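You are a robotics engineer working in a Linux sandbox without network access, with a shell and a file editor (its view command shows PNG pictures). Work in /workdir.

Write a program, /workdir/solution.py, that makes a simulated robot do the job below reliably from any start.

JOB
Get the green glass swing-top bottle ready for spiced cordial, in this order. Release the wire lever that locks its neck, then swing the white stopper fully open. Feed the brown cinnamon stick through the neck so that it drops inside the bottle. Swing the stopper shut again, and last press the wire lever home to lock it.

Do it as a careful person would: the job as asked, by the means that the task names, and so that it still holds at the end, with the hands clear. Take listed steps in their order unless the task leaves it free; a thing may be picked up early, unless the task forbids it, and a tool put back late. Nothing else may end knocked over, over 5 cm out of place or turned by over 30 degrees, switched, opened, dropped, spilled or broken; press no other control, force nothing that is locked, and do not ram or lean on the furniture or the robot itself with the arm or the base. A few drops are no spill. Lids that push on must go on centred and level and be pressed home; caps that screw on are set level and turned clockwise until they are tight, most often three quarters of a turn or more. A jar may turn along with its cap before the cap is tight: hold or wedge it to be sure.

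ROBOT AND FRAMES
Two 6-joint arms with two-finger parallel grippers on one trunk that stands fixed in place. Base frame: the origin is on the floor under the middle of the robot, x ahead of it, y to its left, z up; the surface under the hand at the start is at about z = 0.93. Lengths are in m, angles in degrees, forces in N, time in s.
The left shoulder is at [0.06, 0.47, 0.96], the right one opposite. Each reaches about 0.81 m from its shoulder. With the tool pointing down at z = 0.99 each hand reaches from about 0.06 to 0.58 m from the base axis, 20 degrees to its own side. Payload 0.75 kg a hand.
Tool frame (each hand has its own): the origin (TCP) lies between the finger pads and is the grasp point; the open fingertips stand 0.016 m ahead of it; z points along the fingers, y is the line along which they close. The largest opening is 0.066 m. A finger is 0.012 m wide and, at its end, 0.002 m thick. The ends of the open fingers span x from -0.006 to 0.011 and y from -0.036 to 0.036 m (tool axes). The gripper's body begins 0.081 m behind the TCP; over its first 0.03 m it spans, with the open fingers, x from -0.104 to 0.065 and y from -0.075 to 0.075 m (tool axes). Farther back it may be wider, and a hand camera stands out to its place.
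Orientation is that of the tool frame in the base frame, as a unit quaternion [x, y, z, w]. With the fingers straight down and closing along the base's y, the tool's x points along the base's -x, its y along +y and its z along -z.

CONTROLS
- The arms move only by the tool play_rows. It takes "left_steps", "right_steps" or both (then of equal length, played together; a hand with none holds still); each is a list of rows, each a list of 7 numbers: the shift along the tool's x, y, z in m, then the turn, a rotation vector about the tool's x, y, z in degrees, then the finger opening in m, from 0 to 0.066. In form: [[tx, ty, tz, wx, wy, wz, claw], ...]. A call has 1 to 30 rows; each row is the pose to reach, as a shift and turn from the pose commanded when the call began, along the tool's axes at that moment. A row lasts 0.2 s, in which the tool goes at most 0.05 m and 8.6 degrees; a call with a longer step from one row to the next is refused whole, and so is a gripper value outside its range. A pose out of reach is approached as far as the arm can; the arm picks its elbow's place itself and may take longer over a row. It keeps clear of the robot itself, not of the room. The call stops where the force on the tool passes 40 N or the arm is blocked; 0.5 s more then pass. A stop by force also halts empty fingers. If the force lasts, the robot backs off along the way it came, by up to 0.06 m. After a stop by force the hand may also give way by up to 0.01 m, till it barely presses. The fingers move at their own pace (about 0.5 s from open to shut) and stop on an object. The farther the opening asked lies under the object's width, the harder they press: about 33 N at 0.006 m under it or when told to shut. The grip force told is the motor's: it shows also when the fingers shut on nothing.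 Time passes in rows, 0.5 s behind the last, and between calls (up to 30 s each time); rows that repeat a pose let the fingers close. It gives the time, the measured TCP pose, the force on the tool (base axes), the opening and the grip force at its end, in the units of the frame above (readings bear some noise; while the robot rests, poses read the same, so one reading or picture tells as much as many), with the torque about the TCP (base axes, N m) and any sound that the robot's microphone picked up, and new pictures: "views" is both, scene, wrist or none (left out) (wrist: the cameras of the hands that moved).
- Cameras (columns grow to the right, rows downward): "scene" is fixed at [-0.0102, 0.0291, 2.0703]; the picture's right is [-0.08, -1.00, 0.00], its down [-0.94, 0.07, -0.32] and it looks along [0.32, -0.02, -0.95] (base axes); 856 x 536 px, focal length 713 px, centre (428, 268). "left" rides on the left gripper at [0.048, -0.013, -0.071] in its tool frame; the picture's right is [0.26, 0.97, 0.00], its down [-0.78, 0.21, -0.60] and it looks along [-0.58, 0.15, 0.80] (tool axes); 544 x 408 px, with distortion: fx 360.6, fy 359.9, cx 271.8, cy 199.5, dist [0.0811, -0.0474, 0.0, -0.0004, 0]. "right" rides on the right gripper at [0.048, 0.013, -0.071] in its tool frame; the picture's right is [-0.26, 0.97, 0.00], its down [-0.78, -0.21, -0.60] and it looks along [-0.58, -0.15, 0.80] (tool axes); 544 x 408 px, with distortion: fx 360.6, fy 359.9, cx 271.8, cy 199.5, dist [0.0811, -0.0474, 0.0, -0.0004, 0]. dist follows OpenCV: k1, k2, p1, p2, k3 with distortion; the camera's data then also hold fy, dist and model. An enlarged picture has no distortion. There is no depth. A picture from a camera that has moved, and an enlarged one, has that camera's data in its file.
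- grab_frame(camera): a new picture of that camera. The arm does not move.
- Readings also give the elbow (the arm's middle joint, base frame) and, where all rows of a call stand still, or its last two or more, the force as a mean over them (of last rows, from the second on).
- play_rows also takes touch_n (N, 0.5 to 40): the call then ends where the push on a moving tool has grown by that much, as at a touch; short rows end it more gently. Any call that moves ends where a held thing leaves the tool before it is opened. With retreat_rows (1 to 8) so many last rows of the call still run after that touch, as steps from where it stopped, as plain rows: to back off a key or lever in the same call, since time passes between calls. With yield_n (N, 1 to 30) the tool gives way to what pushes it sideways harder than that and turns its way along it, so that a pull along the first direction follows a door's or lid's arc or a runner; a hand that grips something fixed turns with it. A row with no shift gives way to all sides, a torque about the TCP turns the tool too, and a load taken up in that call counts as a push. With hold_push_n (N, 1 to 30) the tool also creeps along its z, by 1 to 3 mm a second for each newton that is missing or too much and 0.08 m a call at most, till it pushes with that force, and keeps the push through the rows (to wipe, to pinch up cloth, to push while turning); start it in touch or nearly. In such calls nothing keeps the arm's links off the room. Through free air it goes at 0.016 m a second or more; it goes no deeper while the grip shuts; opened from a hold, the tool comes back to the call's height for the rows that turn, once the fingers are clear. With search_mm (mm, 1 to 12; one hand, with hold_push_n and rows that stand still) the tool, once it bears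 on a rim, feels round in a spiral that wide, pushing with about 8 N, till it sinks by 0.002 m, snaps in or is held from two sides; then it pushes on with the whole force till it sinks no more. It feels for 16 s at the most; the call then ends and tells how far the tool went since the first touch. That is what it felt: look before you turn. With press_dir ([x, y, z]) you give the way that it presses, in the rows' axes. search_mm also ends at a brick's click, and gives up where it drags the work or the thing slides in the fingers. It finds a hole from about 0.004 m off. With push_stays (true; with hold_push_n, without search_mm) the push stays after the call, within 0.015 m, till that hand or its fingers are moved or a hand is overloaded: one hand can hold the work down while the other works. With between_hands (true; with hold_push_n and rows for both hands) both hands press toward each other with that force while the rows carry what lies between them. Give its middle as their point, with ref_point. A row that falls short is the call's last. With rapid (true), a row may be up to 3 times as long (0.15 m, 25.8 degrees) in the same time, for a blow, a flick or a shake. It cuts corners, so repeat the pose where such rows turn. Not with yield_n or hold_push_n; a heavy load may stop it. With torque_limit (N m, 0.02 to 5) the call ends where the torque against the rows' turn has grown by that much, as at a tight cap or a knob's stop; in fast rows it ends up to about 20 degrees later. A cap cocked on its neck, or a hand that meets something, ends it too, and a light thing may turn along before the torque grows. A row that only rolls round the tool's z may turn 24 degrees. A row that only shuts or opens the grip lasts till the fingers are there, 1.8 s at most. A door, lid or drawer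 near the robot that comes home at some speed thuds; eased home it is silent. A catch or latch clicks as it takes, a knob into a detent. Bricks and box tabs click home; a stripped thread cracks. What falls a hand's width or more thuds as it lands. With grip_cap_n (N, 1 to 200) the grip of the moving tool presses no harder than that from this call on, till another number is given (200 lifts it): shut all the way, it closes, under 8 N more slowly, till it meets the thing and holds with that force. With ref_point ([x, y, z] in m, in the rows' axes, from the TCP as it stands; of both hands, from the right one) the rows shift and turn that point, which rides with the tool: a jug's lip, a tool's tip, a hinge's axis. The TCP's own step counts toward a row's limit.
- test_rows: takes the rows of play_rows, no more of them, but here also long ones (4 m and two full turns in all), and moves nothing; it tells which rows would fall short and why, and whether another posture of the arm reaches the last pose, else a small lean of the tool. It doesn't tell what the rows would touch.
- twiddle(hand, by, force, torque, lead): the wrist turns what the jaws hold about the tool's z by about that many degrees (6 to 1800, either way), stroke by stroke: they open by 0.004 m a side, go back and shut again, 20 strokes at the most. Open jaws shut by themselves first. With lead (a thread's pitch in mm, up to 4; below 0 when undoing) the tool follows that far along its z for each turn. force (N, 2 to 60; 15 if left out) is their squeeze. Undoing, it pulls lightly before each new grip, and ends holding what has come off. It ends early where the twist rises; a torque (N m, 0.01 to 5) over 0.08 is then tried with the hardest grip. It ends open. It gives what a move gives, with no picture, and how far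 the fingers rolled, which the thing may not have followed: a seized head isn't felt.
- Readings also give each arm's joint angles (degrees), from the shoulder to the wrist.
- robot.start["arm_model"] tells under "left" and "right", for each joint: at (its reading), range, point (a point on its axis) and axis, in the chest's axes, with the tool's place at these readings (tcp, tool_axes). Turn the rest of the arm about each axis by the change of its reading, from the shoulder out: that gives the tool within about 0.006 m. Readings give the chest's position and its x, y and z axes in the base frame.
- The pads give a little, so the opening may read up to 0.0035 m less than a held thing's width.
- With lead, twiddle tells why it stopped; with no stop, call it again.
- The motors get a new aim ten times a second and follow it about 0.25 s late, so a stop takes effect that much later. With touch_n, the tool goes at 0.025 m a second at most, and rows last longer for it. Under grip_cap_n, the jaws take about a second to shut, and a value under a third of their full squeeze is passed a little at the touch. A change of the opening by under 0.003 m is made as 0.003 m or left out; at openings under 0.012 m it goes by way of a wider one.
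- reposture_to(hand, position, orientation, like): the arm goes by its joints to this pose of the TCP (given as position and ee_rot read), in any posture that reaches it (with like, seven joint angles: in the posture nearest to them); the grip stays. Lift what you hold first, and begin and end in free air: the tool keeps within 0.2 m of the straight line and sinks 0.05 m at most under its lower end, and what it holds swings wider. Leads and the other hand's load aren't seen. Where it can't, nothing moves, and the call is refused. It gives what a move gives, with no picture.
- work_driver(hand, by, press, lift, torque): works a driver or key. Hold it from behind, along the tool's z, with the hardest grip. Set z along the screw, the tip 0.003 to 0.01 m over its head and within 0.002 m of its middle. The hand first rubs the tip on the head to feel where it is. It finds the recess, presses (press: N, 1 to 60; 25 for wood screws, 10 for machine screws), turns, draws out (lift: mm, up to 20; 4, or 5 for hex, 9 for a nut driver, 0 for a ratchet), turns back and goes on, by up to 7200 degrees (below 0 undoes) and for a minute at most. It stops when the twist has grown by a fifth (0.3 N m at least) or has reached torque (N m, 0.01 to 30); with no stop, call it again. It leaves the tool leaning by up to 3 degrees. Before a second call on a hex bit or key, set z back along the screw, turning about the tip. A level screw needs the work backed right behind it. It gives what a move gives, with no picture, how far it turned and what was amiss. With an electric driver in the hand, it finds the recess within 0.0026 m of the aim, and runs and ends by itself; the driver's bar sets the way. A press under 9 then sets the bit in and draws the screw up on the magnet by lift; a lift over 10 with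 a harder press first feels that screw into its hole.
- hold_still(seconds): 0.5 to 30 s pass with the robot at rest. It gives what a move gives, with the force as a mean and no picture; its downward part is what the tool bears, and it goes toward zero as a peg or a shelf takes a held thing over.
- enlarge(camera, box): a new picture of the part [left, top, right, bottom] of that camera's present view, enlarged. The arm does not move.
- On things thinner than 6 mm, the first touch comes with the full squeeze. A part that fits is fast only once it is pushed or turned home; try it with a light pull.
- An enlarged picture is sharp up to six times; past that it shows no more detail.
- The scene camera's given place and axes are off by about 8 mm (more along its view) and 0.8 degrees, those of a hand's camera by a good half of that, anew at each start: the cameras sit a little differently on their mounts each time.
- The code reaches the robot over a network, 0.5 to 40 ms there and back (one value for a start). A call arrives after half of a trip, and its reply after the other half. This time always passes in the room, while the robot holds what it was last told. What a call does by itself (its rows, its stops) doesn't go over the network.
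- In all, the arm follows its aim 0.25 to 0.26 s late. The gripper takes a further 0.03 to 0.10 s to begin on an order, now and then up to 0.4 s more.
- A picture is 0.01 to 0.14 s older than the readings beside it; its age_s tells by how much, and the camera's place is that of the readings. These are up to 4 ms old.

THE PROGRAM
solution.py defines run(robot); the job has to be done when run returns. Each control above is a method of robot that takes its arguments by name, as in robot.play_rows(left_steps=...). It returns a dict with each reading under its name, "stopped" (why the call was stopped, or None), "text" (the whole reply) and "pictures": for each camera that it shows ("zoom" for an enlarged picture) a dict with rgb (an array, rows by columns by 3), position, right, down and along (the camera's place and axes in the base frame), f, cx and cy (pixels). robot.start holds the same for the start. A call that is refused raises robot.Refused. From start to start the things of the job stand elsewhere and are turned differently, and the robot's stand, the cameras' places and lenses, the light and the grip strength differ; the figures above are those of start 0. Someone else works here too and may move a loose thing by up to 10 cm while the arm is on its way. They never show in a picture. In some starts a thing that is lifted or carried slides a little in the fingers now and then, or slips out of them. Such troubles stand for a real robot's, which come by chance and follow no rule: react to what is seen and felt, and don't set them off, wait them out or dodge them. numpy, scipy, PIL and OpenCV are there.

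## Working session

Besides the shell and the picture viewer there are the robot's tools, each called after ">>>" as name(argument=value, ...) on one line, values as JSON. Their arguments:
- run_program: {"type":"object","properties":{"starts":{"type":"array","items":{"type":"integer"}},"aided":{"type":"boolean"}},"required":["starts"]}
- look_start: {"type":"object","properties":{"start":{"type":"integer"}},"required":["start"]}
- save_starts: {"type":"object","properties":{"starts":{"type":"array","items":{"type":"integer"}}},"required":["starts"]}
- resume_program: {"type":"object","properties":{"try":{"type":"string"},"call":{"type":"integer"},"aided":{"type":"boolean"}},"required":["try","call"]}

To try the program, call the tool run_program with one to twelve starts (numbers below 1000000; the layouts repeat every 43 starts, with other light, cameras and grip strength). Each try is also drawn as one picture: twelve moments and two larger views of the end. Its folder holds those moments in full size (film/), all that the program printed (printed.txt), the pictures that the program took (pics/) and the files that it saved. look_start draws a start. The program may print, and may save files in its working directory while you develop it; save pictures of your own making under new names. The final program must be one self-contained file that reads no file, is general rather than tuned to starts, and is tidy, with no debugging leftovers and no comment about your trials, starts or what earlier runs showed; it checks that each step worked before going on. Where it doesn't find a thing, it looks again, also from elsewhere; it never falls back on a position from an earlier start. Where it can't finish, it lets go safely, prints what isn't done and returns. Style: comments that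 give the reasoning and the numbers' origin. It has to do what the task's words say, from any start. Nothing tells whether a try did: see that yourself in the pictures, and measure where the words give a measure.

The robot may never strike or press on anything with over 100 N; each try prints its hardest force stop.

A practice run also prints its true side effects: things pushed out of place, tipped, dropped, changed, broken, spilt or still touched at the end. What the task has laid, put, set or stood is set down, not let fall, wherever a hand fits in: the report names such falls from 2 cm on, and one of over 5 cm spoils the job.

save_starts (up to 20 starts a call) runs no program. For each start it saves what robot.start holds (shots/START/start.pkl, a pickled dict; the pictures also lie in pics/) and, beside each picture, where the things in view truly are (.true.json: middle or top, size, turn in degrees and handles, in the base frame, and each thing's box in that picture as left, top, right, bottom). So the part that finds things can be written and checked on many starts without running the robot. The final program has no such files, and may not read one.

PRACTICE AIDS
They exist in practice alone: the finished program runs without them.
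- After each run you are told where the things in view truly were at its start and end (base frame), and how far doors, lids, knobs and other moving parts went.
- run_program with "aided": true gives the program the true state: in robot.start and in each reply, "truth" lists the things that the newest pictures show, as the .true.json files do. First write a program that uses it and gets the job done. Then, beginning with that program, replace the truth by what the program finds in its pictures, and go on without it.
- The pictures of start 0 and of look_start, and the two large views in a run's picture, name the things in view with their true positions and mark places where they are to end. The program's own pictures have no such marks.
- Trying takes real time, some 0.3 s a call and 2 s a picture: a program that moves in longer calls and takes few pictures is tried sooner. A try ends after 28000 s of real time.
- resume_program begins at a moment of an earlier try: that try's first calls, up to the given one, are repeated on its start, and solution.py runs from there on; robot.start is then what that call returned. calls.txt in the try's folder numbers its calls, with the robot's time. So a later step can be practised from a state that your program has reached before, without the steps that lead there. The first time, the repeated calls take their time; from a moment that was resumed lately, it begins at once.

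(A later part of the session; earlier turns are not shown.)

```bash
cd /workdir && cat src/3_search.py src/4_arm.py
```

```text
# ---------------------------------------------------------------- searching the counter

# The counter as far as the hands get over it, as a grid, and the offsets within a patch of that grid.
PLAN_STEP = 2 * MM
PLAN = np.stack(np.meshgrid(np.arange(0.22, 0.80, PLAN_STEP), np.arange(-0.55, 0.42, PLAN_STEP), indexing="ij"), -1)
OFFSETS = (np.stack(np.indices((51, 51)), -1) - 25) * PLAN_STEP


def plan_view(view, z):
    """The picture laid flat on the level z, and where that level shows in it at all."""
    points = np.dstack([PLAN, np.full(PLAN.shape[:2], z)])
    uv = view.project(points)
    return look_up(blur(view.rgb, 0.6), uv), view.shows(uv) & ((points - view.position) @ view.axes[:, 2] > 0.03)


def patch_mean(image, mask):
    return cv2.filter2D(image, -1, (mask / mask.sum()).astype(np.float32), borderType=cv2.BORDER_REPLICATE)


def peaks(score, count):
    """The grid's best places that have any merit, 3 cm apart at least."""
    score, found = score.copy(), []
    while len(found) < count and score.max() > 0:
        found.append(np.unravel_index(score.argmax(), score.shape))
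        score[flat_distance(PLAN, PLAN[found[-1]]) < 0.03] = -np.inf
    return found


def counter_edge(view):
    """The x at which the counter begins: toward the robot, the first line across it that has lost the wood's red."""
    rgb, seen = plan_view(view, COUNTER_Z)
    x, y = PLAN[:, 0, 0], PLAN[0, :, 1]
    red = np.ma.median(np.ma.array(redness(rgb), mask=~seen | (np.abs(y) > 0.2)), 1).filled(0.0)
    # The grain varies it by 0.03; the drawer fronts and the floor are less red by 0.1 and more.
    wood = np.median(red[np.abs(x - 0.47) < 0.03])
    return x[(red < wood - 0.06) & (x < 0.44)].max(initial=x[0])


def bottle_candidates(view):
    """Places where an even white spot of the cap's size is lighter than what lies round it."""
    rgb, seen = plan_view(view, MOUTH_Z + 10 * MM)
    white = np.log(rgb.min(2) + 20)
    radius, angle = flat_distance(OFFSETS, 0), np.arctan2(OFFSETS[..., 1], OFFSETS[..., 0])
    sectors = [np.cos(angle - a) > 0.75 for a in np.arange(6) * np.pi / 3]
    inner = np.sort([patch_mean(white, s & (radius < 9 * MM)) for s in sectors], 0)
    outer = np.sort([patch_mean(white, s & (radius > 15 * MM) & (radius < 21 * MM)) for s in sectors], 0)
    # The hands, the floor and the clutter have white spots too, but not with bare wood all round them.
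    wood = patch_mean(np.clip(redness(rgb) / 0.08, 0, 1), (radius > 35 * MM) & (radius < 50 * MM))
    score = (inner[0] - outer[3:].mean(0)) * (0.2 + wood)
    return [np.r_[PLAN[k], MOUTH_Z] for k in peaks(np.where(seen, score, 0), 6)]


def stick_candidates(view):
    """Places and headings where a bar of the stick's size is redder than both its sides and its ends."""
    rgb, seen = plan_view(view, COUNTER_Z + STICK_HALF[2])
    red, headings, maps = redness(rgb), np.arange(0, 180, 7.5), []
    for azimuth in headings:
        u, v = OFFSETS @ level(azimuth)[:2] / MM, OFFSETS @ level(azimuth + 90)[:2] / MM
        bar = np.min([patch_mean(red, (abs(v) < 3.5) & (abs(u - mid) < 11)) for mid in (-21, 0, 21)], 0)
        sides = np.sort([patch_mean(red, (abs(v - mid) < 2.5) & (abs(u) < 33)) for mid in (-12, 12)], 0)
        ends = np.max([patch_mean(red, (abs(v) < 4) & (abs(u - mid) < 3)) for mid in (-44, 44)], 0)
        # Both sides are the same wood, unlike those of a reddish edge in the clutter.
        maps.append((bar - np.maximum(sides[1], (sides[1] + ends) / 2)) * np.clip(sides[0] / 0.1, 0.3, 1))
    best = headings[np.argmax(maps, 0)]
    return [Stick(np.r_[PLAN[k], COUNTER_Z + STICK_HALF[2]], turn(UP, best[k]))
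            for k in peaks(np.where(seen, np.max(maps, 0), 0), 4)]


# ---------------------------------------------------------------- arms

# Degrees by which each joint, shoulder to wrist, trails its command through friction and hangs
# below it through weight (measured by reversing each joint). SAG is only the first guess.
FRICTION = np.array([0.1, 0.75, 0.0, 0.33, 0.12, 0.15, 0.1])
SAG = np.array([0.0, 0.5, 0.0, 0.1, 0.0, -0.2, 0.0])
# Upper arm and forearm span 0.606 m. Near that, joint friction reads as over 40 N and stops a call.
EASY_REACH, FULL_REACH = 0.56, 0.59
WRIST_DOWN, WRIST_UP = 1, -1


def between(pose, other, step, swing):
    """Evenly spaced poses after pose up to other, at most step (m) and swing (degrees) apart."""
    (p0, R0), (p1, R1) = pose, other
    spin = Rotation.from_matrix(R0.T @ R1).as_rotvec(degrees=True)
    count = int(np.ceil(max(np.linalg.norm(p1 - p0) / step, np.linalg.norm(spin) / swing, 1e-6)))
    return [(p0 + (p1 - p0) * t, R0 @ turn(spin, t)) for t in np.arange(1, count + 1) / count]


class Arm:
    """One arm's kinematics, and moves that make up for its soft joints. A pose is (position, axes)."""

    def __init__(self, robot, name):
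        self.robot, self.name = robot, name
        self.inward = 1 if name == "right" else -1
        model, chest = robot.start["arm_model"][name], np.array(robot.start["chest position"])
        self.at, self.limits = np.array(model["at"]), np.array(model["range"])
        self.pivots, self.spindles = chest + model["point"], np.array(model["axis"])
        self.tcp = chest + model["tcp"]
        self.tcp_axes = Rotation.from_matrix(np.transpose(model["tool_axes"])).as_matrix()
        self.shoulder, elbow, wrist = self.pivots[[1, 3, 5]]
        self.upper, self.fore, self.tool_length = elbow - self.shoulder, wrist - elbow, np.linalg.norm(self.tcp - wrist)
        self.sag, self.way, self.sounds = SAG, np.zeros(7), []
        self.read(robot.start)
        self.home = self.goal = self.q
        self.aim, self.aim_gap = (self.p, self.R), FULL_GAP

    def read(self, reply):
        self.p = np.array(reply[self.name + "_position"])
        self.R = Rotation.from_quat(reply[self.name + "_ee_rot"]).as_matrix()
        self.gap = reply[self.name + "_finger_gap"]
        # The joints are told to 0.1 degrees only; the pose pins them down more finely.
        self.q = self.solve((self.p, self.R), np.array(reply[self.name + "_joint angles"]))
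        self.sounds.append(str(reply.get("heard", "")))

    def stretch(self, pose):
        """From the shoulder to the wrist."""
        return pose[0] - pose[1][:, 2] * self.tool_length - self.shoulder

    def posture(self, pose, bend, reach=EASY_REACH):
        """Elbow-up joint angles for a pose with the wrist bent that way, or None if it is not well in reach."""
        a, b, wrist = np.linalg.norm(self.upper), np.linalg.norm(self.fore), self.stretch(pose)
        d = np.linalg.norm(wrist)
        if not 0.15 < d < reach:
            return None
        upper = rise(wrist) + np.degrees(np.arccos((a * a + d * d - b * b) / (2 * a * d)))
        fore = rise(wrist) - np.degrees(np.arccos((b * b + d * d - a * a) / (2 * b * d)))
        hand = (turn(UP, heading(wrist)) @ turn([0, -1, 0], fore)).T @ pose[1] @ turn([0, -1, 0], 90)
        twist, roll = np.degrees([np.arctan2(bend * hand[1, 0], -bend * hand[2, 0]),
                                  np.arctan2(bend * hand[0, 1], bend * hand[0, 2])])
        upper_at, fore_at = (np.degrees(np.arctan2(v[2], v[0])) for v in (self.upper, self.fore))
        q = np.array([self.inward * heading(wrist), self.at[1] + upper_at - upper, 0.0,
                      self.at[3] + upper - fore - upper_at + fore_at, self.inward * twist,
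                      bend * np.degrees(np.arccos(np.clip(hand[0, 0], -1, 1))), self.inward * roll])
        return q if self.allows(q, 8.0 if reach == EASY_REACH else 1.0) else None

    def allows(self, q, margin):
        """Whether every joint keeps that far from its stops (the third one is fixed)."""
        return bool(np.delete((q > self.limits[:, 0] + margin) & (q < self.limits[:, 1] - margin), 2).all())

    def chain(self, q):
        """The tool's pose at these joint angles, and its Jacobian (m and degrees, per degree)."""
        R, shift, pivots, spindles = np.eye(3), np.zeros(3), [], []
        for pivot, spindle, change in zip(self.pivots, self.spindles, q - self.at):
            pivots.append(R @ pivot + shift)
            spindles.append(R @ spindle)
            R = R @ turn(spindle, change)
            shift = pivots[-1] - R @ pivot
        p = R @ self.tcp + shift
        return (p, R @ self.tcp_axes), np.vstack([np.radians(np.cross(spindles, p - pivots)).T, np.transpose(spindles)])

    def pose_at(self, q):
        return self.chain(q)[0]

    def solve(self, pose, q):
        """The joint angles for a pose that lie next to q, by Newton steps (3 mm count as a degree)."""
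        weight = np.repeat([300.0, 1.0], 3)
        for _ in range(12):
            (p, R), jacobian = self.chain(q)
            miss = np.r_[pose[0] - p, Rotation.from_matrix(pose[1] @ R.T).as_rotvec(degrees=True)]
            step = np.linalg.lstsq(jacobian * weight[:, None], miss * weight, rcond=1e-3)[0]
            q = q + step * min(1.0, 20.0 / (np.abs(step).max() + 1e-9))
            if np.abs(step).max() < 0.01:
                break
        return q

    def play(self, poses, gap, **options):
        """Command these poses, in rows and calls no longer than the robot takes."""
        poses = [pose for a, b in zip([self.aim] + poses, poses) for pose in between(a, b, 0.045, 8.0)]
        for first in range(0, len(poses), 30):
            (p0, R0), part = self.aim, poses[first:first + 30]
            rows = [[*R0.T @ (p - p0), *Rotation.from_matrix(R0.T @ R).as_rotvec(degrees=True), gap] for p, R in part]
            reply = self.robot.play_rows(**{self.name + "_steps": np.array(rows).tolist()}, **options)
            self.read(reply)
            self.aim, self.aim_gap = part[-1], gap
            if reply["stopped"]:
                self.aim, self.goal = self.pose_at(self.q - self.sag + self.way * FRICTION), self.q
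                raise Trouble(f"the {self.name} arm was stopped: {reply['stopped']}")

    def follow(self, waypoints, step=0.025, swing=5.0, gap=None, free=True):
        """Go through these poses, each joint commanded ahead by its friction and above its sag.

        A free move starts where the arm is and learns the sag from where it ends. A move in
        contact goes on from the last goal, so that its push builds up, and learns nothing."""
        q = turning_point = self.q if free else self.goal
        way, commands = self.way, []
        for a, b in zip([self.pose_at(q)] + waypoints, waypoints):
            for pose in between(a, b, step, swing):
                q = self.solve(pose, q)
                if np.linalg.norm(self.stretch(pose)) > FULL_REACH + 0.01 or not self.allows(q, 0.5):
                    raise Trouble(f"the {self.name} arm cannot reach that far")
                moved = np.abs(q - turning_point) > 0.05
                way, turning_point = np.where(moved, np.sign(q - turning_point), way), np.where(moved, q, turning_point)
                commands.append(self.pose_at(q - self.sag + way * FRICTION))
        self.goal, self.way = q, way
        self.play(commands + commands[-1:], self.aim_gap if gap is None else gap)
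        if free:
            self.sag = self.sag + 0.8 * np.clip(self.q - self.goal, -1, 1)

    def move(self, pose, **options):
        self.follow([pose], **options)

    def settle(self, pose, within=1.2 * MM, **options):
        """Move, then correct until the readings are on the pose."""
        for _ in range(4):
            self.move(pose, **options)
            if np.linalg.norm(pose[0] - self.p) < within:
                break

    def shift(self, by, **options):
        self.move((self.p + by, self.pose_at(self.goal)[1]), **options)

    def lower(self, limit):
        """Go down by that much at most; gives whether the tool stalled on something, which it then presses.

        Friction swamps the force reading, but the joints tell: they lag up to 6 mm by themselves
        and about 5 mm more for each 3 N."""
        p, R = self.pose_at(self.goal)
        for count, depth in enumerate(np.r_[np.arange(10 * MM, limit, 5 * MM), limit]):
            before = self.p[2]
            self.move((p - UP * depth, R), step=4 * MM, free=False)
            # All of the first step may go into overcoming the joints' friction.
            if count and self.p[2] - (p[2] - depth) > 8 * MM and before - self.p[2] < 2 * MM:
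                return True
        return False

    def land(self, limit):
        if not self.lower(limit):
            raise Trouble("the counter was not felt")

    def rest(self):
        """Command the arm to where it is: under a command that leads, the joints would slowly creep."""
        self.goal, self.way = self.q, np.zeros(7)
        self.play([self.pose_at(self.q - self.sag)] * 2, self.aim_gap)

    def set_gap(self, gap, **options):
        self.play([self.aim] * 3, gap, **options)

    def glide(self, q, arch=0.0):
        """Go by the joints, 3.5 degrees a row at the arm and 7 at the wrist, higher by arch in the middle."""
        count = int(np.max(np.abs(q - self.q) / np.repeat([3.5, 7.0], [4, 3]))) + 1
        way = [(t, *self.pose_at(self.q + (q - self.q) * t)) for t in np.arange(1, count + 1) / count]
        self.follow([(p + UP * arch * np.sin(np.pi * t), R) for t, p, R in way], step=0.04, swing=8.0)

    def tucked(self, bend):
        """A posture drawn back over the counter's edge, clear of the wall cupboard and the things below it."""
        wrist = self.shoulder + level(20 * self.inward) * 0.25 + UP * 0.29
        R = tool_axes(20 * self.inward, 90) if bend == WRIST_DOWN else tool_axes(60 * self.inward, 0)
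        return self.posture((wrist + R[:, 2] * self.tool_length, R), bend)

    def tuck(self, bend):
        self.glide(self.tucked(np.sign(self.q[5])))
        if self.q[5] * bend < 0:
            self.turn_wrist_over(bend)

    def turn_wrist_over(self, bend):
        """Rows cannot take the wrist through straight, so the arm goes from tuck to tuck by its joints."""
        self.goal, self.sag, self.aim = self.tucked(bend), SAG, self.pose_at(self.tucked(bend) - SAG)
        reply = self.robot.reposture_to(hand=self.name, position=self.aim[0].tolist(), like=self.goal.tolist(),
                                        orientation=Rotation.from_matrix(self.aim[1]).as_quat().tolist())
        self.read(reply)
        if reply["stopped"] or self.q[5] * bend < 0:
            raise Trouble(f"the {self.name} wrist did not turn over")

    def travel(self, pose, bend):
        q = self.posture(pose, bend, FULL_REACH)
        if q is None:
            raise Trouble(f"the {self.name} arm cannot reach that far")
        self.tuck(bend)
        self.glide(q)
        self.settle(pose, 3 * MM)

    def go_home(self):
        if np.abs(self.q - self.home).max() > 5:
            self.tuck(WRIST_DOWN)
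            self.glide(self.home)


class Hand(Arm):
    """An arm with its camera.

    The readings are off by some millimetres and degrees, differently for each arm and posture. So each
    hand keeps its own idea of where the bottle is, and of how its tool droops from the reading."""

    def __init__(self, robot, name):
        super().__init__(robot, name)
        self.droop, self.bottle = np.eye(3), None
        self.lens, self.mount = robot.start["pictures"][name], nominal_mount(self.inward)
        self.calibrated = False
        self.calibrate(self.lens)

    @property
    def axes(self):
        return self.droop @ self.R

    def point(self, on):
        return self.p + np.asarray(on) @ self.axes.T

    def pose_for(self, point, R, on=TIP):
        """The reading at which the tool's point `on` is at point, with the tool's true axes R."""
        return point - R @ on, self.droop.T @ R

    def calibrate(self, pic):
        mount, share = fit_mount(pic, self.inward)
        if share > 0.7:
            self.mount, self.calibrated = mount, True

    def grab(self):
        return self.robot.grab_frame(camera=self.name)["pictures"][self.name]

    def view_of(self, pic):
        view = View(pic, self.point(self.mount[0]), self.axes @ self.mount[1])
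        for side in (-1, 1):
            view.hide(self.point((FINGER_BODY + [0, self.gap / 2, 0]) * [1, side, 1]))
        return view

    def look(self, point, half):
        return self.view_of(enlarge(self.robot, self.name, self.view_of(self.lens), point, half))

    def tuck(self, bend):
        super().tuck(bend)
        if not self.calibrated and self.gap > FULL_GAP - MM:
            self.calibrate(self.grab())

    def turn_wrist_over(self, bend):
        super().turn_wrist_over(bend)
        self.droop = np.eye(3)
```

```bash
cd /workdir && cat src/5_poses.py
```

```text
# ---------------------------------------------------------------- where the hands go

# The body (68 mm) is wider than the jaws, so the bottle is held by its shoulder, below the lever.
HOLD_DEPTH, HOLD_POINT, HOLD_GAP = 65 * MM, np.array([2.8, 0.0, 4.0]) * MM, 53 * MM
# The shoulder's width grows by so much for each millimetre down: if the bottle slides, the jaws' gap tells.
TAPER = 0.63
# Headings of the fingers, counted from the lever's side. The two hands come from opposite sides: the
# stopper is taken along its hinge; the lever and the mouth from a little more in front, clear of the glass.
HOLD_SIDE, STOPPER_SIDE, FEED_SIDE, LEVER_SIDE = -45.0, 90.0, 125.0, 125.0
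# The lever is worked with one corner of the lower finger, jaws open so that the camera sees past them.
FINGER_CORNER = np.array([-2.2, 33.0, 16.0]) * MM
# Its way (x, z in the bottle's axes): in between the glass and the lever's bar, then up just inside the
# bar's arc (which ends at z = -6), and on past that by the centimetre that the arm trails under its drag.
LEVER_LIFT = np.array([[21.5, -47], [22, -41], [24.5, -36], [27, -28], [28, -18], [28, 6]]) * MM
# Where the axis of a stick that was picked off the counter passes between the pads.
PINCH = np.array([2.8, 0.0, 13.0]) * MM
# A hand's camera looks across the fingers; drawn back, the hand keeps its aim in view by shifting so much along x.
SIGHT_SLOPE = 0.4
# Where both arms reach the bottle best, if the counter's edge and the stick allow it.
BEST_PLACE = np.array([0.40, 0.02, MOUTH_Z])
# What is set down keeps this far from the edge: its own half, and what the camera and the arm may be off.
EDGE_MARGIN = 0.065
# A way to get at the stick; led is the stick (or where one would lie between the fingers) with its leading end ahead.
Pick = collections.namedtuple("Pick", "cost led tilt lean how")


def stand_places(edge):
    """The places to choose from for the bottle, best first."""
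    nearest = max(edge + EDGE_MARGIN, BEST_PLACE[0] - 0.02)
    places = [np.array([x, y, MOUTH_Z]) for x in np.arange(nearest, 0.53, 0.02) for y in np.arange(-0.08, 0.17, 0.02)]
    return sorted(places, key=lambda place: flat_distance(place, BEST_PLACE))


def hold_pose(hand, origin, azimuth, back=0.0):
    """Level fingers round the bottle's shoulder, or drawn back and a little up from there."""
    R = tool_axes(azimuth, 0)
    return hand.pose_for(origin - UP * (HOLD_DEPTH - 0.2 * back) - R[:, 2] * back, R, HOLD_POINT)


def hold_range(hand, origin):
    """The least and greatest heading in which the hand can hold a bottle there, keeping to its own side."""
    for reach in (EASY_REACH, FULL_REACH - 0.005):
        headings = [a for a in np.arange(-20.0, 101.0, 2.5) * hand.inward
                    if all(hand.posture(hold_pose(hand, origin, a, back), WRIST_UP, reach) is not None for back in (0, 0.07))]
        if headings:
            return np.array([min(headings), max(headings)])
    return None


def hold_standoff(hand, origin):
    """From where to come at a bottle: straight from the shoulder if it can be, and from far enough
    to clear it even if it has been moved by 10 cm."""
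    straight = heading(origin - hand.shoulder)
    for back, swivel in itertools.product((0.16, 0.12, 0.08), (0, 10, 20, 30, 40)):
        pose = hold_pose(hand, origin, straight - swivel * hand.inward, back)
        q = hand.posture(pose, WRIST_UP, FULL_REACH)
        if q is not None and q[5] < -10:
            return pose
    raise Trouble("the bottle is out of reach")


def standoff(hand, pose, back):
    """Where to look from, so far back from pose(bottle, back); farther round the bottle if that is out of reach."""
    for swivel in (0, -10, 10, -20, 20, -30):
        p, R = pose(hand.bottle.moved(spin=turn(UP, swivel)), back)
        # Within 2 cm of the aim there is no room for the shift.
        p = p + R[:, 0] * SIGHT_SLOPE * (back - 0.02)
        q = hand.posture((p, R), WRIST_UP, FULL_REACH - 0.01)
        if q is not None and hand.allows(q, 5):
            return p, R
    raise Trouble("the bottle's neck is out of reach")


def lever_pose(hand, bottle, x, z, back=0.0):
    R = bottle.axes @ tool_axes(LEVER_SIDE, 0, -90)
    return hand.pose_for(bottle.at([x, -2 * MM, z]) - R[:, 2] * back, R, FINGER_CORNER)


def press_pose(hand, bottle, angle, down=0.0, back=0.0):
    """The finger's underside on the lever's bar: its corner 5 mm inside it, its top face 8 mm above."""
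    x, _, z = swung(LEVER_WIRE[2], LEVER_HINGE, angle)
    return lever_pose(hand, bottle, x - 5 * MM, z + 8 * MM - down, back)


def stopper_pose(hand, bottle, angle, side=STOPPER_SIDE, back=0.0):
    """The fingertips on the cap's front and back, between the legs of its bail and 6 mm past its middle."""
    R = bottle.axes @ turn(HINGE_AXIS, angle) @ tool_axes(side, 0)
    return hand.pose_for(bottle.at(swung(UP * 8 * MM, STOPPER_HINGE, angle)) + R[:, 2] * (6 * MM - back), R)


def stopper_side(hand, bottle):
    """Along the hinge, or as little aside from it as lets the wrist roll the stopper open short of its own stop."""
    for side in STOPPER_SIDE - np.array([0, 6, 12, 18]):
        q = hand.posture(stopper_pose(hand, bottle, STOPPER_OPEN + 5, side), WRIST_UP, FULL_REACH)
        if q is not None and hand.allows(q, 8):
            return side
    return STOPPER_SIDE


def pinch_offset(tilt):
    """How far from its middle the stick is pinched, toward the end that goes in first.

    That leaves 29 mm standing out, as much as the camera sees; or more, if the tilt
    means that the fingers will point upward and so have their thick part near the lip."""
    return (6 + 0.25 * tilt) * MM


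def pick_pose(hand, stick, tilt, lean, up=0.0):
    """The fingertips on the counter astride the stick, the camera on the side of its leading end.

    The hand tilts along the stick and leans across it; raised, it also draws back to keep it in view."""
    ahead = level(stick.facing)
    R = turn(ahead, lean) @ tool_axes(stick.facing + 180, 90 + tilt)
    spot, away = stick.origin + ahead * pinch_offset(tilt) - UP * STICK_HALF[2], R @ [SIGHT_SLOPE, 0, -1]
    return hand.pose_for(spot + away * up / away[2], R)


def as_picked(tilt):
    """The stick in the tool's axes, as pick_pose means to get it."""
    axes = tool_axes(180, 90 + tilt).T
    return HeldStick(PINCH - axes[:, 0] * pinch_offset(tilt), axes)


def stick_out(held):
    return float((held.origin - PINCH) @ held.axes[:, 0] + STICK_HALF[0])


def feed_pose(hand, bottle, held, side, height, back=0.0, aside=0.0):
    """The held stick upright on the neck's axis with the pinch at that height, or back and aside from there."""
    R = tool_axes(side, 0)
    R = bottle.axes @ onto(R @ held.axes[:, 0], -UP) @ R
    pinch = held.at([STICK_HALF[0] - stick_out(held), 0, 0])
    return hand.pose_for(bottle.at(UP * height) - R[:, 2] * back - R[:, 1] * aside, R, pinch)


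def feed_side(hand, bottle, held):
    """The side from which the hand gets over the mouth without its wrist going straight; None if none."""
    for side in np.arange(FEED_SIDE, 80, -10):
        postures = [hand.posture(feed_pose(hand, bottle, held, side, 0.035, back), WRIST_DOWN, reach)
                    for back, reach in ((0.0, FULL_REACH - 0.01), (0.16, EASY_REACH))]
        if all(q is not None and q[5] > 20 for q in postures):
            return side
    return None


def work_facing(left, right, place):
    """How to turn a bottle at that place for the work; None if the arms can't do it all there.

    Turned too far one way, the lever is out of reach; the other way, the wrist cannot roll the stopper open.
    The right hand is midway with its fingers some 42 degrees inward at the lever. The bottle may end 8 off."""
    for inward in (42, 38, 34, 30):
        facing = heading(place - right.shoulder) + inward - LEVER_SIDE
        less, more = (Bottle(place, turn(UP, facing + error)) for error in (-8, 8))
        poses = [press_pose(right, more, 70), stopper_pose(right, less, 0), stopper_pose(right, less, 135)]
        if (all(right.posture(pose, WRIST_UP, EASY_REACH + 0.015) is not None for pose in poses)
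                and left.posture(hold_pose(left, place, facing + HOLD_SIDE), WRIST_UP) is not None):
            return facing
    return None


# The fingers and the gripper's body as boxes in the tool's axes, from the robot's description.
HAND_BOXES = np.array([[[-0.03, -0.05, -0.08], [0.03, 0.05, 0.016]], [[-0.104, -0.075, -0.24], [0.065, 0.075, -0.08]]])


def clearance(right, pose, bottle):
    """How far the right hand and forearm at pose keep from the bottle and the left hand that holds it."""
    # Balls: up the bottle, round its lever and open stopper, and along the left hand.
    back = -level(bottle.facing + HOLD_SIDE)
    centres = [bottle.origin - UP * z for z in (0.0, 0.06, 0.12, 0.18)]
    centres += [bottle.origin - UP * HOLD_DEPTH + back * d for d in (0.05, 0.12, 0.2)]
    radii = np.array([0.05, 0.045, 0.04, 0.04, 0.06, 0.095, 0.09])
    local = ((centres - pose[0]) @ pose[1])[:, None]
    to_hand = np.linalg.norm(local - np.clip(local, HAND_BOXES[:, 0], HAND_BOXES[:, 1]), axis=-1).min(1) - radii
    # The arm swings in from the right, so the bottle has to be to the left of it or beyond its wrist.
    wrist = right.stretch(pose)
    beyond, beside, _ = (bottle.origin - right.shoulder - wrist) @ turn(UP, heading(wrist))
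    return min(to_hand.min(), max(beyond, beside) - 0.1)


def reaches_down(right, led, tilt, lean, reach):
    """The posture for that pick, if the arm has room to come down to it and keeps its wrist bent."""
    q, above = (right.posture(pick_pose(right, led, tilt, lean, up), WRIST_DOWN, most)
                for up, most in ((0.0, reach), (0.07, FULL_REACH)))
    return q if q is not None and above is not None and q[5] > 20 else None


def pick_choices(right, stick):
    """The ways to take the stick for feeding, best first. Leaning more, the upper finger would miss it."""
    choices = []
    for led in (stick, stick.moved(spin=turn(UP, 180))):
        for tilt, lean in itertools.product(range(-12, 19, 6), range(-12, 13, 6)):
            q = reaches_down(right, led, tilt, lean, EASY_REACH)
            if q is not None:
                # Upright is best; the wrist should also end up near the roll in which it will feed (-100).
                choices.append(Pick((tilt / 12) ** 2 + (lean / 9) ** 2 + ((q[6] + 60) / 150) ** 2, led, tilt, lean, "lift"))
    return sorted(choices, key=lambda pick: pick.cost)


def fetch_choices(right, stick):
    """The ways to draw a far stick nearer, best first: pinched, or raked by open fingers set down behind it.

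    Tilted by more than 45 degrees, the camera would meet the counter."""
    choices = []
    for spin in (0, 90, 180, 270):
        turned, how = stick.moved(spin=turn(UP, spin)), "rake" if spin % 180 else "drag"
        if abs(wrap(turned.facing - heading(right.shoulder - stick.origin))) < 55:
            for tilt, lean in itertools.product(range(-45, 1, 5), (0,) if how == "rake" else (-12, 0, 12)):
                led = turned.moved(-turned.axes[:, 0] * (pinch_offset(tilt) + 0.025)) if how == "rake" else turned
                for strain, reach in enumerate((EASY_REACH, EASY_REACH + 0.015, FULL_REACH)):
                    if reaches_down(right, led, tilt, lean, reach) is not None:
                        choices.append(Pick(4 * strain + (tilt / 25) ** 2 + (lean / 9) ** 2, led, tilt, lean, how))
    return sorted(choices, key=lambda pick: pick.cost)


def stick_choices(right, stick):
    return pick_choices(right, stick) or fetch_choices(right, stick)


def best_pick(right, choices, bottle, margin):
    """The first choice that keeps clear of the bottle and from which the stick can be fed."""
    for pick in choices:
        if (all(clearance(right, pick_pose(right, *pick[1:4], up), bottle) > margin for up in (0.0, 0.07))
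                and (pick.how != "lift" or feed_side(right, bottle, as_picked(pick.tilt)) is not None)):
            return pick
    return None


def work_stand(left, right, stick, places):
    """Where and how the bottle should stand for the work, leaving room to pick up the stick."""
    choices = stick_choices(right, stick)
    for margin in (0.05, 0.03):
        least, stand = np.inf, None
        for place in places:
            cost = flat_distance(place, BEST_PLACE) / 0.04
            facing = work_facing(left, right, place) if cost < least else None
            if facing is not None:
                bottle = Bottle(place, turn(UP, facing))
                pick = best_pick(right, choices, bottle, margin)
                if pick is not None and cost + pick.cost < least:
                    least, stand = cost + pick.cost, bottle
        if stand is not None:
            return stand
    raise Trouble("the stick lies where the right hand cannot get at it")
```

```bash
cd /workdir && sed -n 1,300p src/6_job.py
```

```text
# ---------------------------------------------------------------- the job

# True fits score 0.4 to 0.7; a wrong place scores under 0.25 as a bottle, wood grain up to 0.45 as a stick.
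BOTTLE_FIT, FOUND_FIT, STICK_FIT, HELD_FIT = 0.3, 0.35, 0.5, 0.4
# Enough to clear the counter in spite of the arm's errors, and too little to topple if it slips.
LIFT = 18 * MM
# The jaws' full squeeze carries the bottle; about a third of it does for the cap and the brittle stick.
FULL_GRIP, LIGHT_GRIP = 200, 14
STICK_GAP = 5 * MM, 13 * MM
# The stick is let go once it is this far into the mouth.
FED_DEPTH = 8 * MM
# Guesses for a stopper that may be anywhere in its swing; a fit finds it from 13 degrees off.
STOPPER_SWING = np.linspace(0, STOPPER_OPEN, 6)
ATTEMPTS = 6


class Job:
    def __init__(self, robot):
        self.robot = robot
        self.left, self.right = Hand(robot, "left"), Hand(robot, "right")
        self.scene = View(robot.start["pictures"]["scene"])
        self.edge = counter_edge(self.scene)
        self.bottle = self.stick = None     # as last seen by any camera
        self.stood = None                   # the bottle where it was first taken hold of
        self.holder = None                  # the hand whose jaws are shut on the bottle
        self.lifted = None                  # while the bottle is off the counter: the holder as it was before
        self.held = None                    # the stick in the right tool's axes, while it is held
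        self.picked = None                  # the right arm's joint angles as it took the stick

    # ------------------------------------------------------------ finding things

    def scene_overview(self):
        """A picture of the counter, and a way to enlarge parts of it."""
        return (View(self.robot.grab_frame(camera="scene")["pictures"]["scene"]),
                lambda point, half: View(enlarge(self.robot, "scene", self.scene, point, half)))

    def overviews(self, bend):
        """The scene camera's overview; then, as the wall cupboard may hide things from it, those of the free hands.

        They look out from their home postures, which pass above the bottle, with the wrist at that bend."""
        yield self.scene_overview()
        for hand in (self.right, self.left):
            if hand is not self.holder:
                self.withdraw(hand)
                for waist in (45, 15):
                    hand.glide(np.r_[waist, hand.home[1:5], bend, hand.home[6]])
                    yield hand.view_of(hand.grab()), hand.look
                hand.glide(hand.home)

    def find_bottle(self):
        last = self.bottle or Bottle(BEST_PLACE, np.eye(3))
        unlocked = last.lever > 5
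        # Open, the bottle shows no white cap; then, or if no white spot is it, the counter is searched patch by patch.
        patches = sorted((np.array([x, y, MOUTH_Z]) for x in (0.38, 0.52, 0.66) for y in (-0.12, 0.02, 0.16)),
                         key=lambda place: flat_distance(place, last.origin))
        for view, zoom in self.overviews(80):
            spots = bottle_candidates(view) if last.stopper < 30 else []
            searches = [(spot, last.stopper, [0.025]) for spot in spots]
            searches += [(patch, last.stopper, [0.1, 0.025]) for patch in patches]
            if self.bottle:
                # Most likely it stands where it stood, though an unlocked stopper may have been nudged.
                stoppers = [last.stopper, *STOPPER_SWING] if unlocked else [last.stopper]
                searches = [(last.origin, stopper, [0.05, 0.025]) for stopper in stoppers] + searches
            for place, stopper, reaches in searches:
                if not view.shows(view.project(place[None]))[0]:
                    continue
                for reach in reaches:
                    guess, swings = Bottle(place, last.axes, (last.lever, stopper)), (1.0, 10.0 if unlocked else 1.0)
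                    bottle = fit_bottle(zoom(place, 0.035 + reach), guess, reach, 1.5, swings, any_facing=True)
                    place = bottle.origin
                if bottle.score > FOUND_FIT and abs(place[2] - MOUTH_Z) < 0.045:
                    angles = last.lever, np.clip(bottle.stopper, 0, STOPPER_OPEN * unlocked)
                    self.bottle = Bottle(np.r_[place[:2], MOUTH_Z], turn(UP, bottle.facing), angles)
                    return
        raise Trouble("the bottle was not found")

    def stick_in(self, view, zoom):
        """The stick lying on the counter in this picture, or None."""
        for guess in stick_candidates(view):
            close = zoom(guess.origin, 0.06)
            stick = fit_stick(close, guess, 0.012)
            if stick.score > STICK_FIT and not (self.bottle and flat_distance(stick.origin, self.bottle.origin) < 0.03):
                return Stick(close.on_plane(stick.origin, guess.origin, UP), turn(UP, stick.facing))
        return None

    def find_stick(self):
        self.stick = next(filter(None, (self.stick_in(*overview) for overview in self.overviews(105))), None)
        if self.stick is None:
            raise Trouble("the cinnamon stick was not found")

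    def sight(self, hand, reach=0.012, doubt=None, any_facing=False):
        """Fit the bottle anew in this hand's camera; doubt names a hinge that may be anywhere in its swing.

        The bottle is upright, so its seeming lean shows how the hand droops."""
        origin, axes, (lever, stopper) = hand.bottle.origin, hand.bottle.axes, self.bottle.angles
        view = hand.look(origin - axes[:, 2] * 18 * MM, 0.05 + 0.5 * reach)
        if self.held and hand is self.right:
            view.hide(hand.point(self.held.at(np.sign(Stick.corners) * STICK_HALF)))
        angles, swings = {None: ([(lever, stopper)], (1.0, 1.0)),
                          "lever": ([(a, stopper) for a in (0, 20, 40, LEVER_OPEN)], (8.0, 1.0)),
                          "stopper": ([(lever, a) for a in STOPPER_SWING], (3.0, 10.0))}[doubt]
        # Only a first look, after the arm has changed its posture, finds it much more out of true than the last.
        lean = 4.0 if reach > 0.035 else 2.0
        bottle = best_fit([fit_bottle(view, Bottle(origin, axes, a), reach, lean, swings, any_facing) for a in angles], hand.bottle)
        if bottle.score < BOTTLE_FIT or np.linalg.norm(bottle.origin - origin) > reach + 0.012:
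            raise Trouble("the bottle was not seen where it should be")
        fix = onto(bottle.axes[:, 2], UP)
        hand.droop, bottle = fix @ hand.droop, bottle.moved(spin=fix, about=hand.p)
        bottle.angles = np.clip(bottle.angles if doubt else self.bottle.angles, 0, (LEVER_OPEN, STOPPER_OPEN))
        self.bottle = hand.bottle = bottle
        return bottle

    def sight_stick(self, guess, reach):
        stick = fit_stick(self.right.look(guess.origin, 0.045 + reach), guess, reach)
        if stick.score < STICK_FIT:
            raise Trouble("the stick was not seen where it should be")
        return stick

    def in_hand(self):
        """The held stick where the right hand reckons it to be."""
        if not STICK_GAP[0] < self.right.gap < STICK_GAP[1]:
            raise Trouble("the stick is not in the fingers")
        return HeldStick(self.right.point(self.held.origin), self.right.axes @ self.held.axes)

    def sight_held(self):
        """See with the hand's camera whether the stick has swung about the pinch or slid along itself."""
        hand, guess = self.right, self.in_hand()
        view, pinch, across = hand.look(guess.origin, 0.06), hand.point(PINCH), hand.axes[:, 1]
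        swings = [guess.moved(spin=turn(across, swing), about=pinch) for swing in range(-48, 49, 12)]
        stick = best_fit([fit_stick(view, swing, 0.02) for swing in swings], guess)
        if stick.score < STICK_FIT:
            raise Trouble("the stick was not seen in the fingers")
        # From here a swing is seen to some 5 degrees only, and a small one is more likely none.
        if stick.axes[:, 0] @ guess.axes[:, 0] < np.cos(np.radians(10)):
            guess = guess.moved(spin=onto(guess.axes[:, 0], stick.axes[:, 0]), about=pinch)
        end = STICK_END if view.shows(view.project(stick.at([STICK_END])))[0] else -STICK_END
        slide = (view.on_plane(stick.at(end), guess.origin, guess.axes[:, 2]) - guess.at(end)) @ guess.axes[:, 0]
        self.held = HeldStick((guess.at([slide, 0, 0]) - hand.p) @ hand.axes * [1, 0, 1], hand.axes.T @ guess.axes)

    def sight_from_above(self):
        """Over the mouth, the hand's camera has lost sight of it; but the scene camera shows it and the stick.

        That one is unsure of their heights, which the hand knows. Where either is hidden, the reckoning stands."""
        hand, guess = self.right, self.in_hand()
        view = View(enlarge(self.robot, "scene", self.scene, (guess.origin + hand.bottle.origin) / 2, 0.07))
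        bottle = fit_bottle(view, hand.bottle, 0.05, 1.5, (1.0, 1.0))
        view.position = view.position + hand.bottle.origin - bottle.origin
        stick = fit_stick(view, guess, 0.015)
        error = guess.at(STICK_END) - view.on_plane(stick.at(STICK_END), guess.at(STICK_END), UP)
        # Across the fingers the hand's camera was good to 4 mm, and only a clear fit may say otherwise.
        if bottle.score > BOTTLE_FIT and stick.score > (HELD_FIT if abs(error @ hand.axes[:, 1]) < 5 * MM else 0.6):
            hand.bottle = hand.bottle.moved(error)

    def stick_behind_glass(self):
        """Whether the green glass tints the stick's end: that gives 0.34 and more here, bare cinnamon under 0.1."""
        stick = self.in_hand()
        view = self.right.look(stick.origin, 0.06)
        rgb = blur(view.rgb, 2)
        green = np.log((rgb[..., 1] + 3) / (rgb[..., 0] + 3))
        end, far = (view.project(stick.at(STICK_END - np.outer(np.linspace(*span, 9), [MM, 0, 0])))
                    for span in ((1.5, 8), (45, 65)))
        end, far = (sample(green, uv)[view.shows(uv)] for uv in (end, far))
        return len(end) > 0 and len(far) > 0 and np.median(end) - np.median(far) > 0.2

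    def stick_end(self):
        """The held stick's leading end, from the middle of the mouth."""
        return self.in_hand().at(STICK_END) - self.right.bottle.origin

    # ------------------------------------------------------------ moving the bottle

    def carrier(self, place):
        """The left hand moves the bottle, unless only the right one reaches that place."""
        return self.left if hold_range(self.left, place) is not None else self.right

    def come_near(self, hand=None):
        """Have a hand open before the bottle with a fresh sight of it, and the other out of its way."""
        if self.holder is not None and hand in (None, self.holder):
            hand = self.holder
            self.withdraw(self.right)
            self.let_go()
            self.sight(hand)
            return hand
        self.withdraw(self.right)
        self.let_go()
        self.withdraw(self.left)
        self.find_bottle()
        for idle in (self.right, self.left):
            self.withdraw(idle)
        hand = hand or self.carrier(self.bottle.origin)
        hand.bottle = self.bottle
        hand.travel(hold_standoff(hand, self.bottle.origin), WRIST_UP)
        self.sight(hand, 0.05, any_facing=True)
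        return hand

    def take_hold(self, hand, azimuth):
        def distance():
            return flat_distance(hand.point(HOLD_POINT), hand.bottle.origin)

        def step_to(back, toward):
            expected = hand.bottle.origin
            hand.settle(hold_pose(hand, expected, toward, back), MM + 0.03 * back, step=0.01)
            if flat_distance(self.sight(hand, 0.012 + 0.2 * back).origin, expected) > 0.01 + 0.3 * back:
                raise Trouble("the bottle has been moved")

        # In short steps with a look after each: a push of 4 cm rocks a bottle that has
        # been moved meanwhile, but it takes nearly 6 cm at this height to topple it.
        now = heading(hand.axes[:, 2])
        while distance() > 0.09:
            step_to(max(distance() - 0.035, 0.07), now)
        if abs(azimuth - now) > 8:
            # Over a wide swivel the arm's error changes by more than the jaws clear the glass.
            hand.follow([hold_pose(hand, hand.bottle.origin, toward, 0.07)
                         for toward in np.linspace(now, azimuth, int(abs(azimuth - now) / 5) + 2)], step=0.012, swing=6)
            self.sight(hand, 0.03)
        if distance() > 0.05:
            step_to(0.038, azimuth)
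        # The open jaws clear the glass by 6 mm a side; shut off-centre they would tilt the bottle.
        for _ in range(3):
            step_to(0.0, azimuth)
            if np.linalg.norm(hand.point(HOLD_POINT) + UP * HOLD_DEPTH - hand.bottle.origin) < 3 * MM:
                break
        self.holder, self.stood = hand, self.stood or hand.bottle
        hand.set_gap(0.0, grip_cap_n=FULL_GRIP)
        if abs(hand.gap - HOLD_GAP) > 7 * MM:
            self.let_go()
            raise Trouble("the jaws did not shut on the bottle's shoulder")

    def let_go(self):
        if self.holder:
            self.holder.set_gap(FULL_GAP)
            self.holder = None

    def carry(self, hand, grip, place, spin):
        """Take the held bottle just off the counter to place, turned by spin; or as far as it stays put in the jaws.

        If it slides down, its base drags and it leans. One leg of the way leans it by 10 degrees; 18 would topple it."""
        start, self.lifted = hand.bottle.origin + UP * LIFT, copy.copy(hand)
        way = np.r_[(place - start)[:2], 0.0]

        def pose(t):
            return hold_pose(hand, start + way * t + UP * self.slid(), grip + spin * t)

        hand.settle(pose(0), 3 * MM, step=0.005)
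        if self.slid() > 2 * MM:
            hand.settle(pose(0), 3 * MM, step=0.005)
        most = 12 * MM
        for t in np.linspace(0, 1, int(max(abs(spin) / 24, np.linalg.norm(way) / 0.024)) + 2)[1:]:
            if self.slid() > most:
                return
            most = min(12 * MM, self.slid() + 4 * MM)
            hand.move(pose(t), step=0.012, swing=4)

    def slid(self):
        """How far the bottle has slid down in the jaws since it was lifted."""
        return (self.lifted.gap - self.holder.gap) / TAPER

    def set_down(self):
        hand, before = self.holder, self.lifted
        hand.land(LIFT + 0.04)
        hand.sag = before.sag
        hand.rest()
        shift = hand.point(HOLD_POINT) - before.point(HOLD_POINT) - UP * self.slid()
        hand.bottle = hand.bottle.moved(shift, turn(UP, heading(hand.axes[:, 2]) - heading(before.axes[:, 2])))
        self.lifted = None
        self.let_go()

    def stroke(self, hand, grip, place, spin):
        """Take the bottle at the heading grip, carry it, set it down however far that went, and see where it stands."""
        self.take_hold(hand, grip)
        attempt(self.robot, lambda: self.carry(hand, grip, place, spin))
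        self.set_down()
        self.sight(hand, 0.03)

    def bring(self, hand, goal, turning_place):
        """Stand the bottle as goal stands. What one stroke cannot turn is turned at turning_place first."""
        for _ in range(8):
            origin, spin = hand.bottle.origin, wrap(goal.facing - hand.bottle.facing)
            if flat_distance(origin, goal.origin) < 0.018 and abs(spin) < 7:
                return
            place, (here, there, midway) = goal.origin, (hold_range(hand, p) for p in (origin, goal.origin, turning_place))
            if here is None or there is None:
                raise Trouble("the bottle is out of reach")
            if not there[0] - here[1] - 4 < spin < there[1] - here[0] + 4:
                # Go the way round that suits two strokes better, and share the turn between them.
                least, most = midway[0] - here[1] + there[0] - midway[1], midway[1] - here[0] + there[1] - midway[0]
                spin = min(spin, spin - 360 * np.sign(spin), key=lambda s: abs(2 * s - least - most))
                spin = np.interp(spin, (least, most), (midway[0] - here[1], midway[1] - here[0]))
                place, there = turning_place, midway
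            # Both ends of the stroke keep equally far, in proportion, from the ends of their ranges.
            span = (there[0] - here[1], there[1] - here[0] + 1e-6)
            self.stroke(hand, np.interp(spin, span, here[::-1]), place, np.clip(spin, *span))
        raise Trouble("the bottle did not come to stand as wanted")

    def steady(self, anew=False):
        """Have the left hand hold the bottle, stood where the right one can work on it."""
        if self.holder and not anew:
            return
        left = self.left
        if self.stick is None:
            self.find_stick()
```

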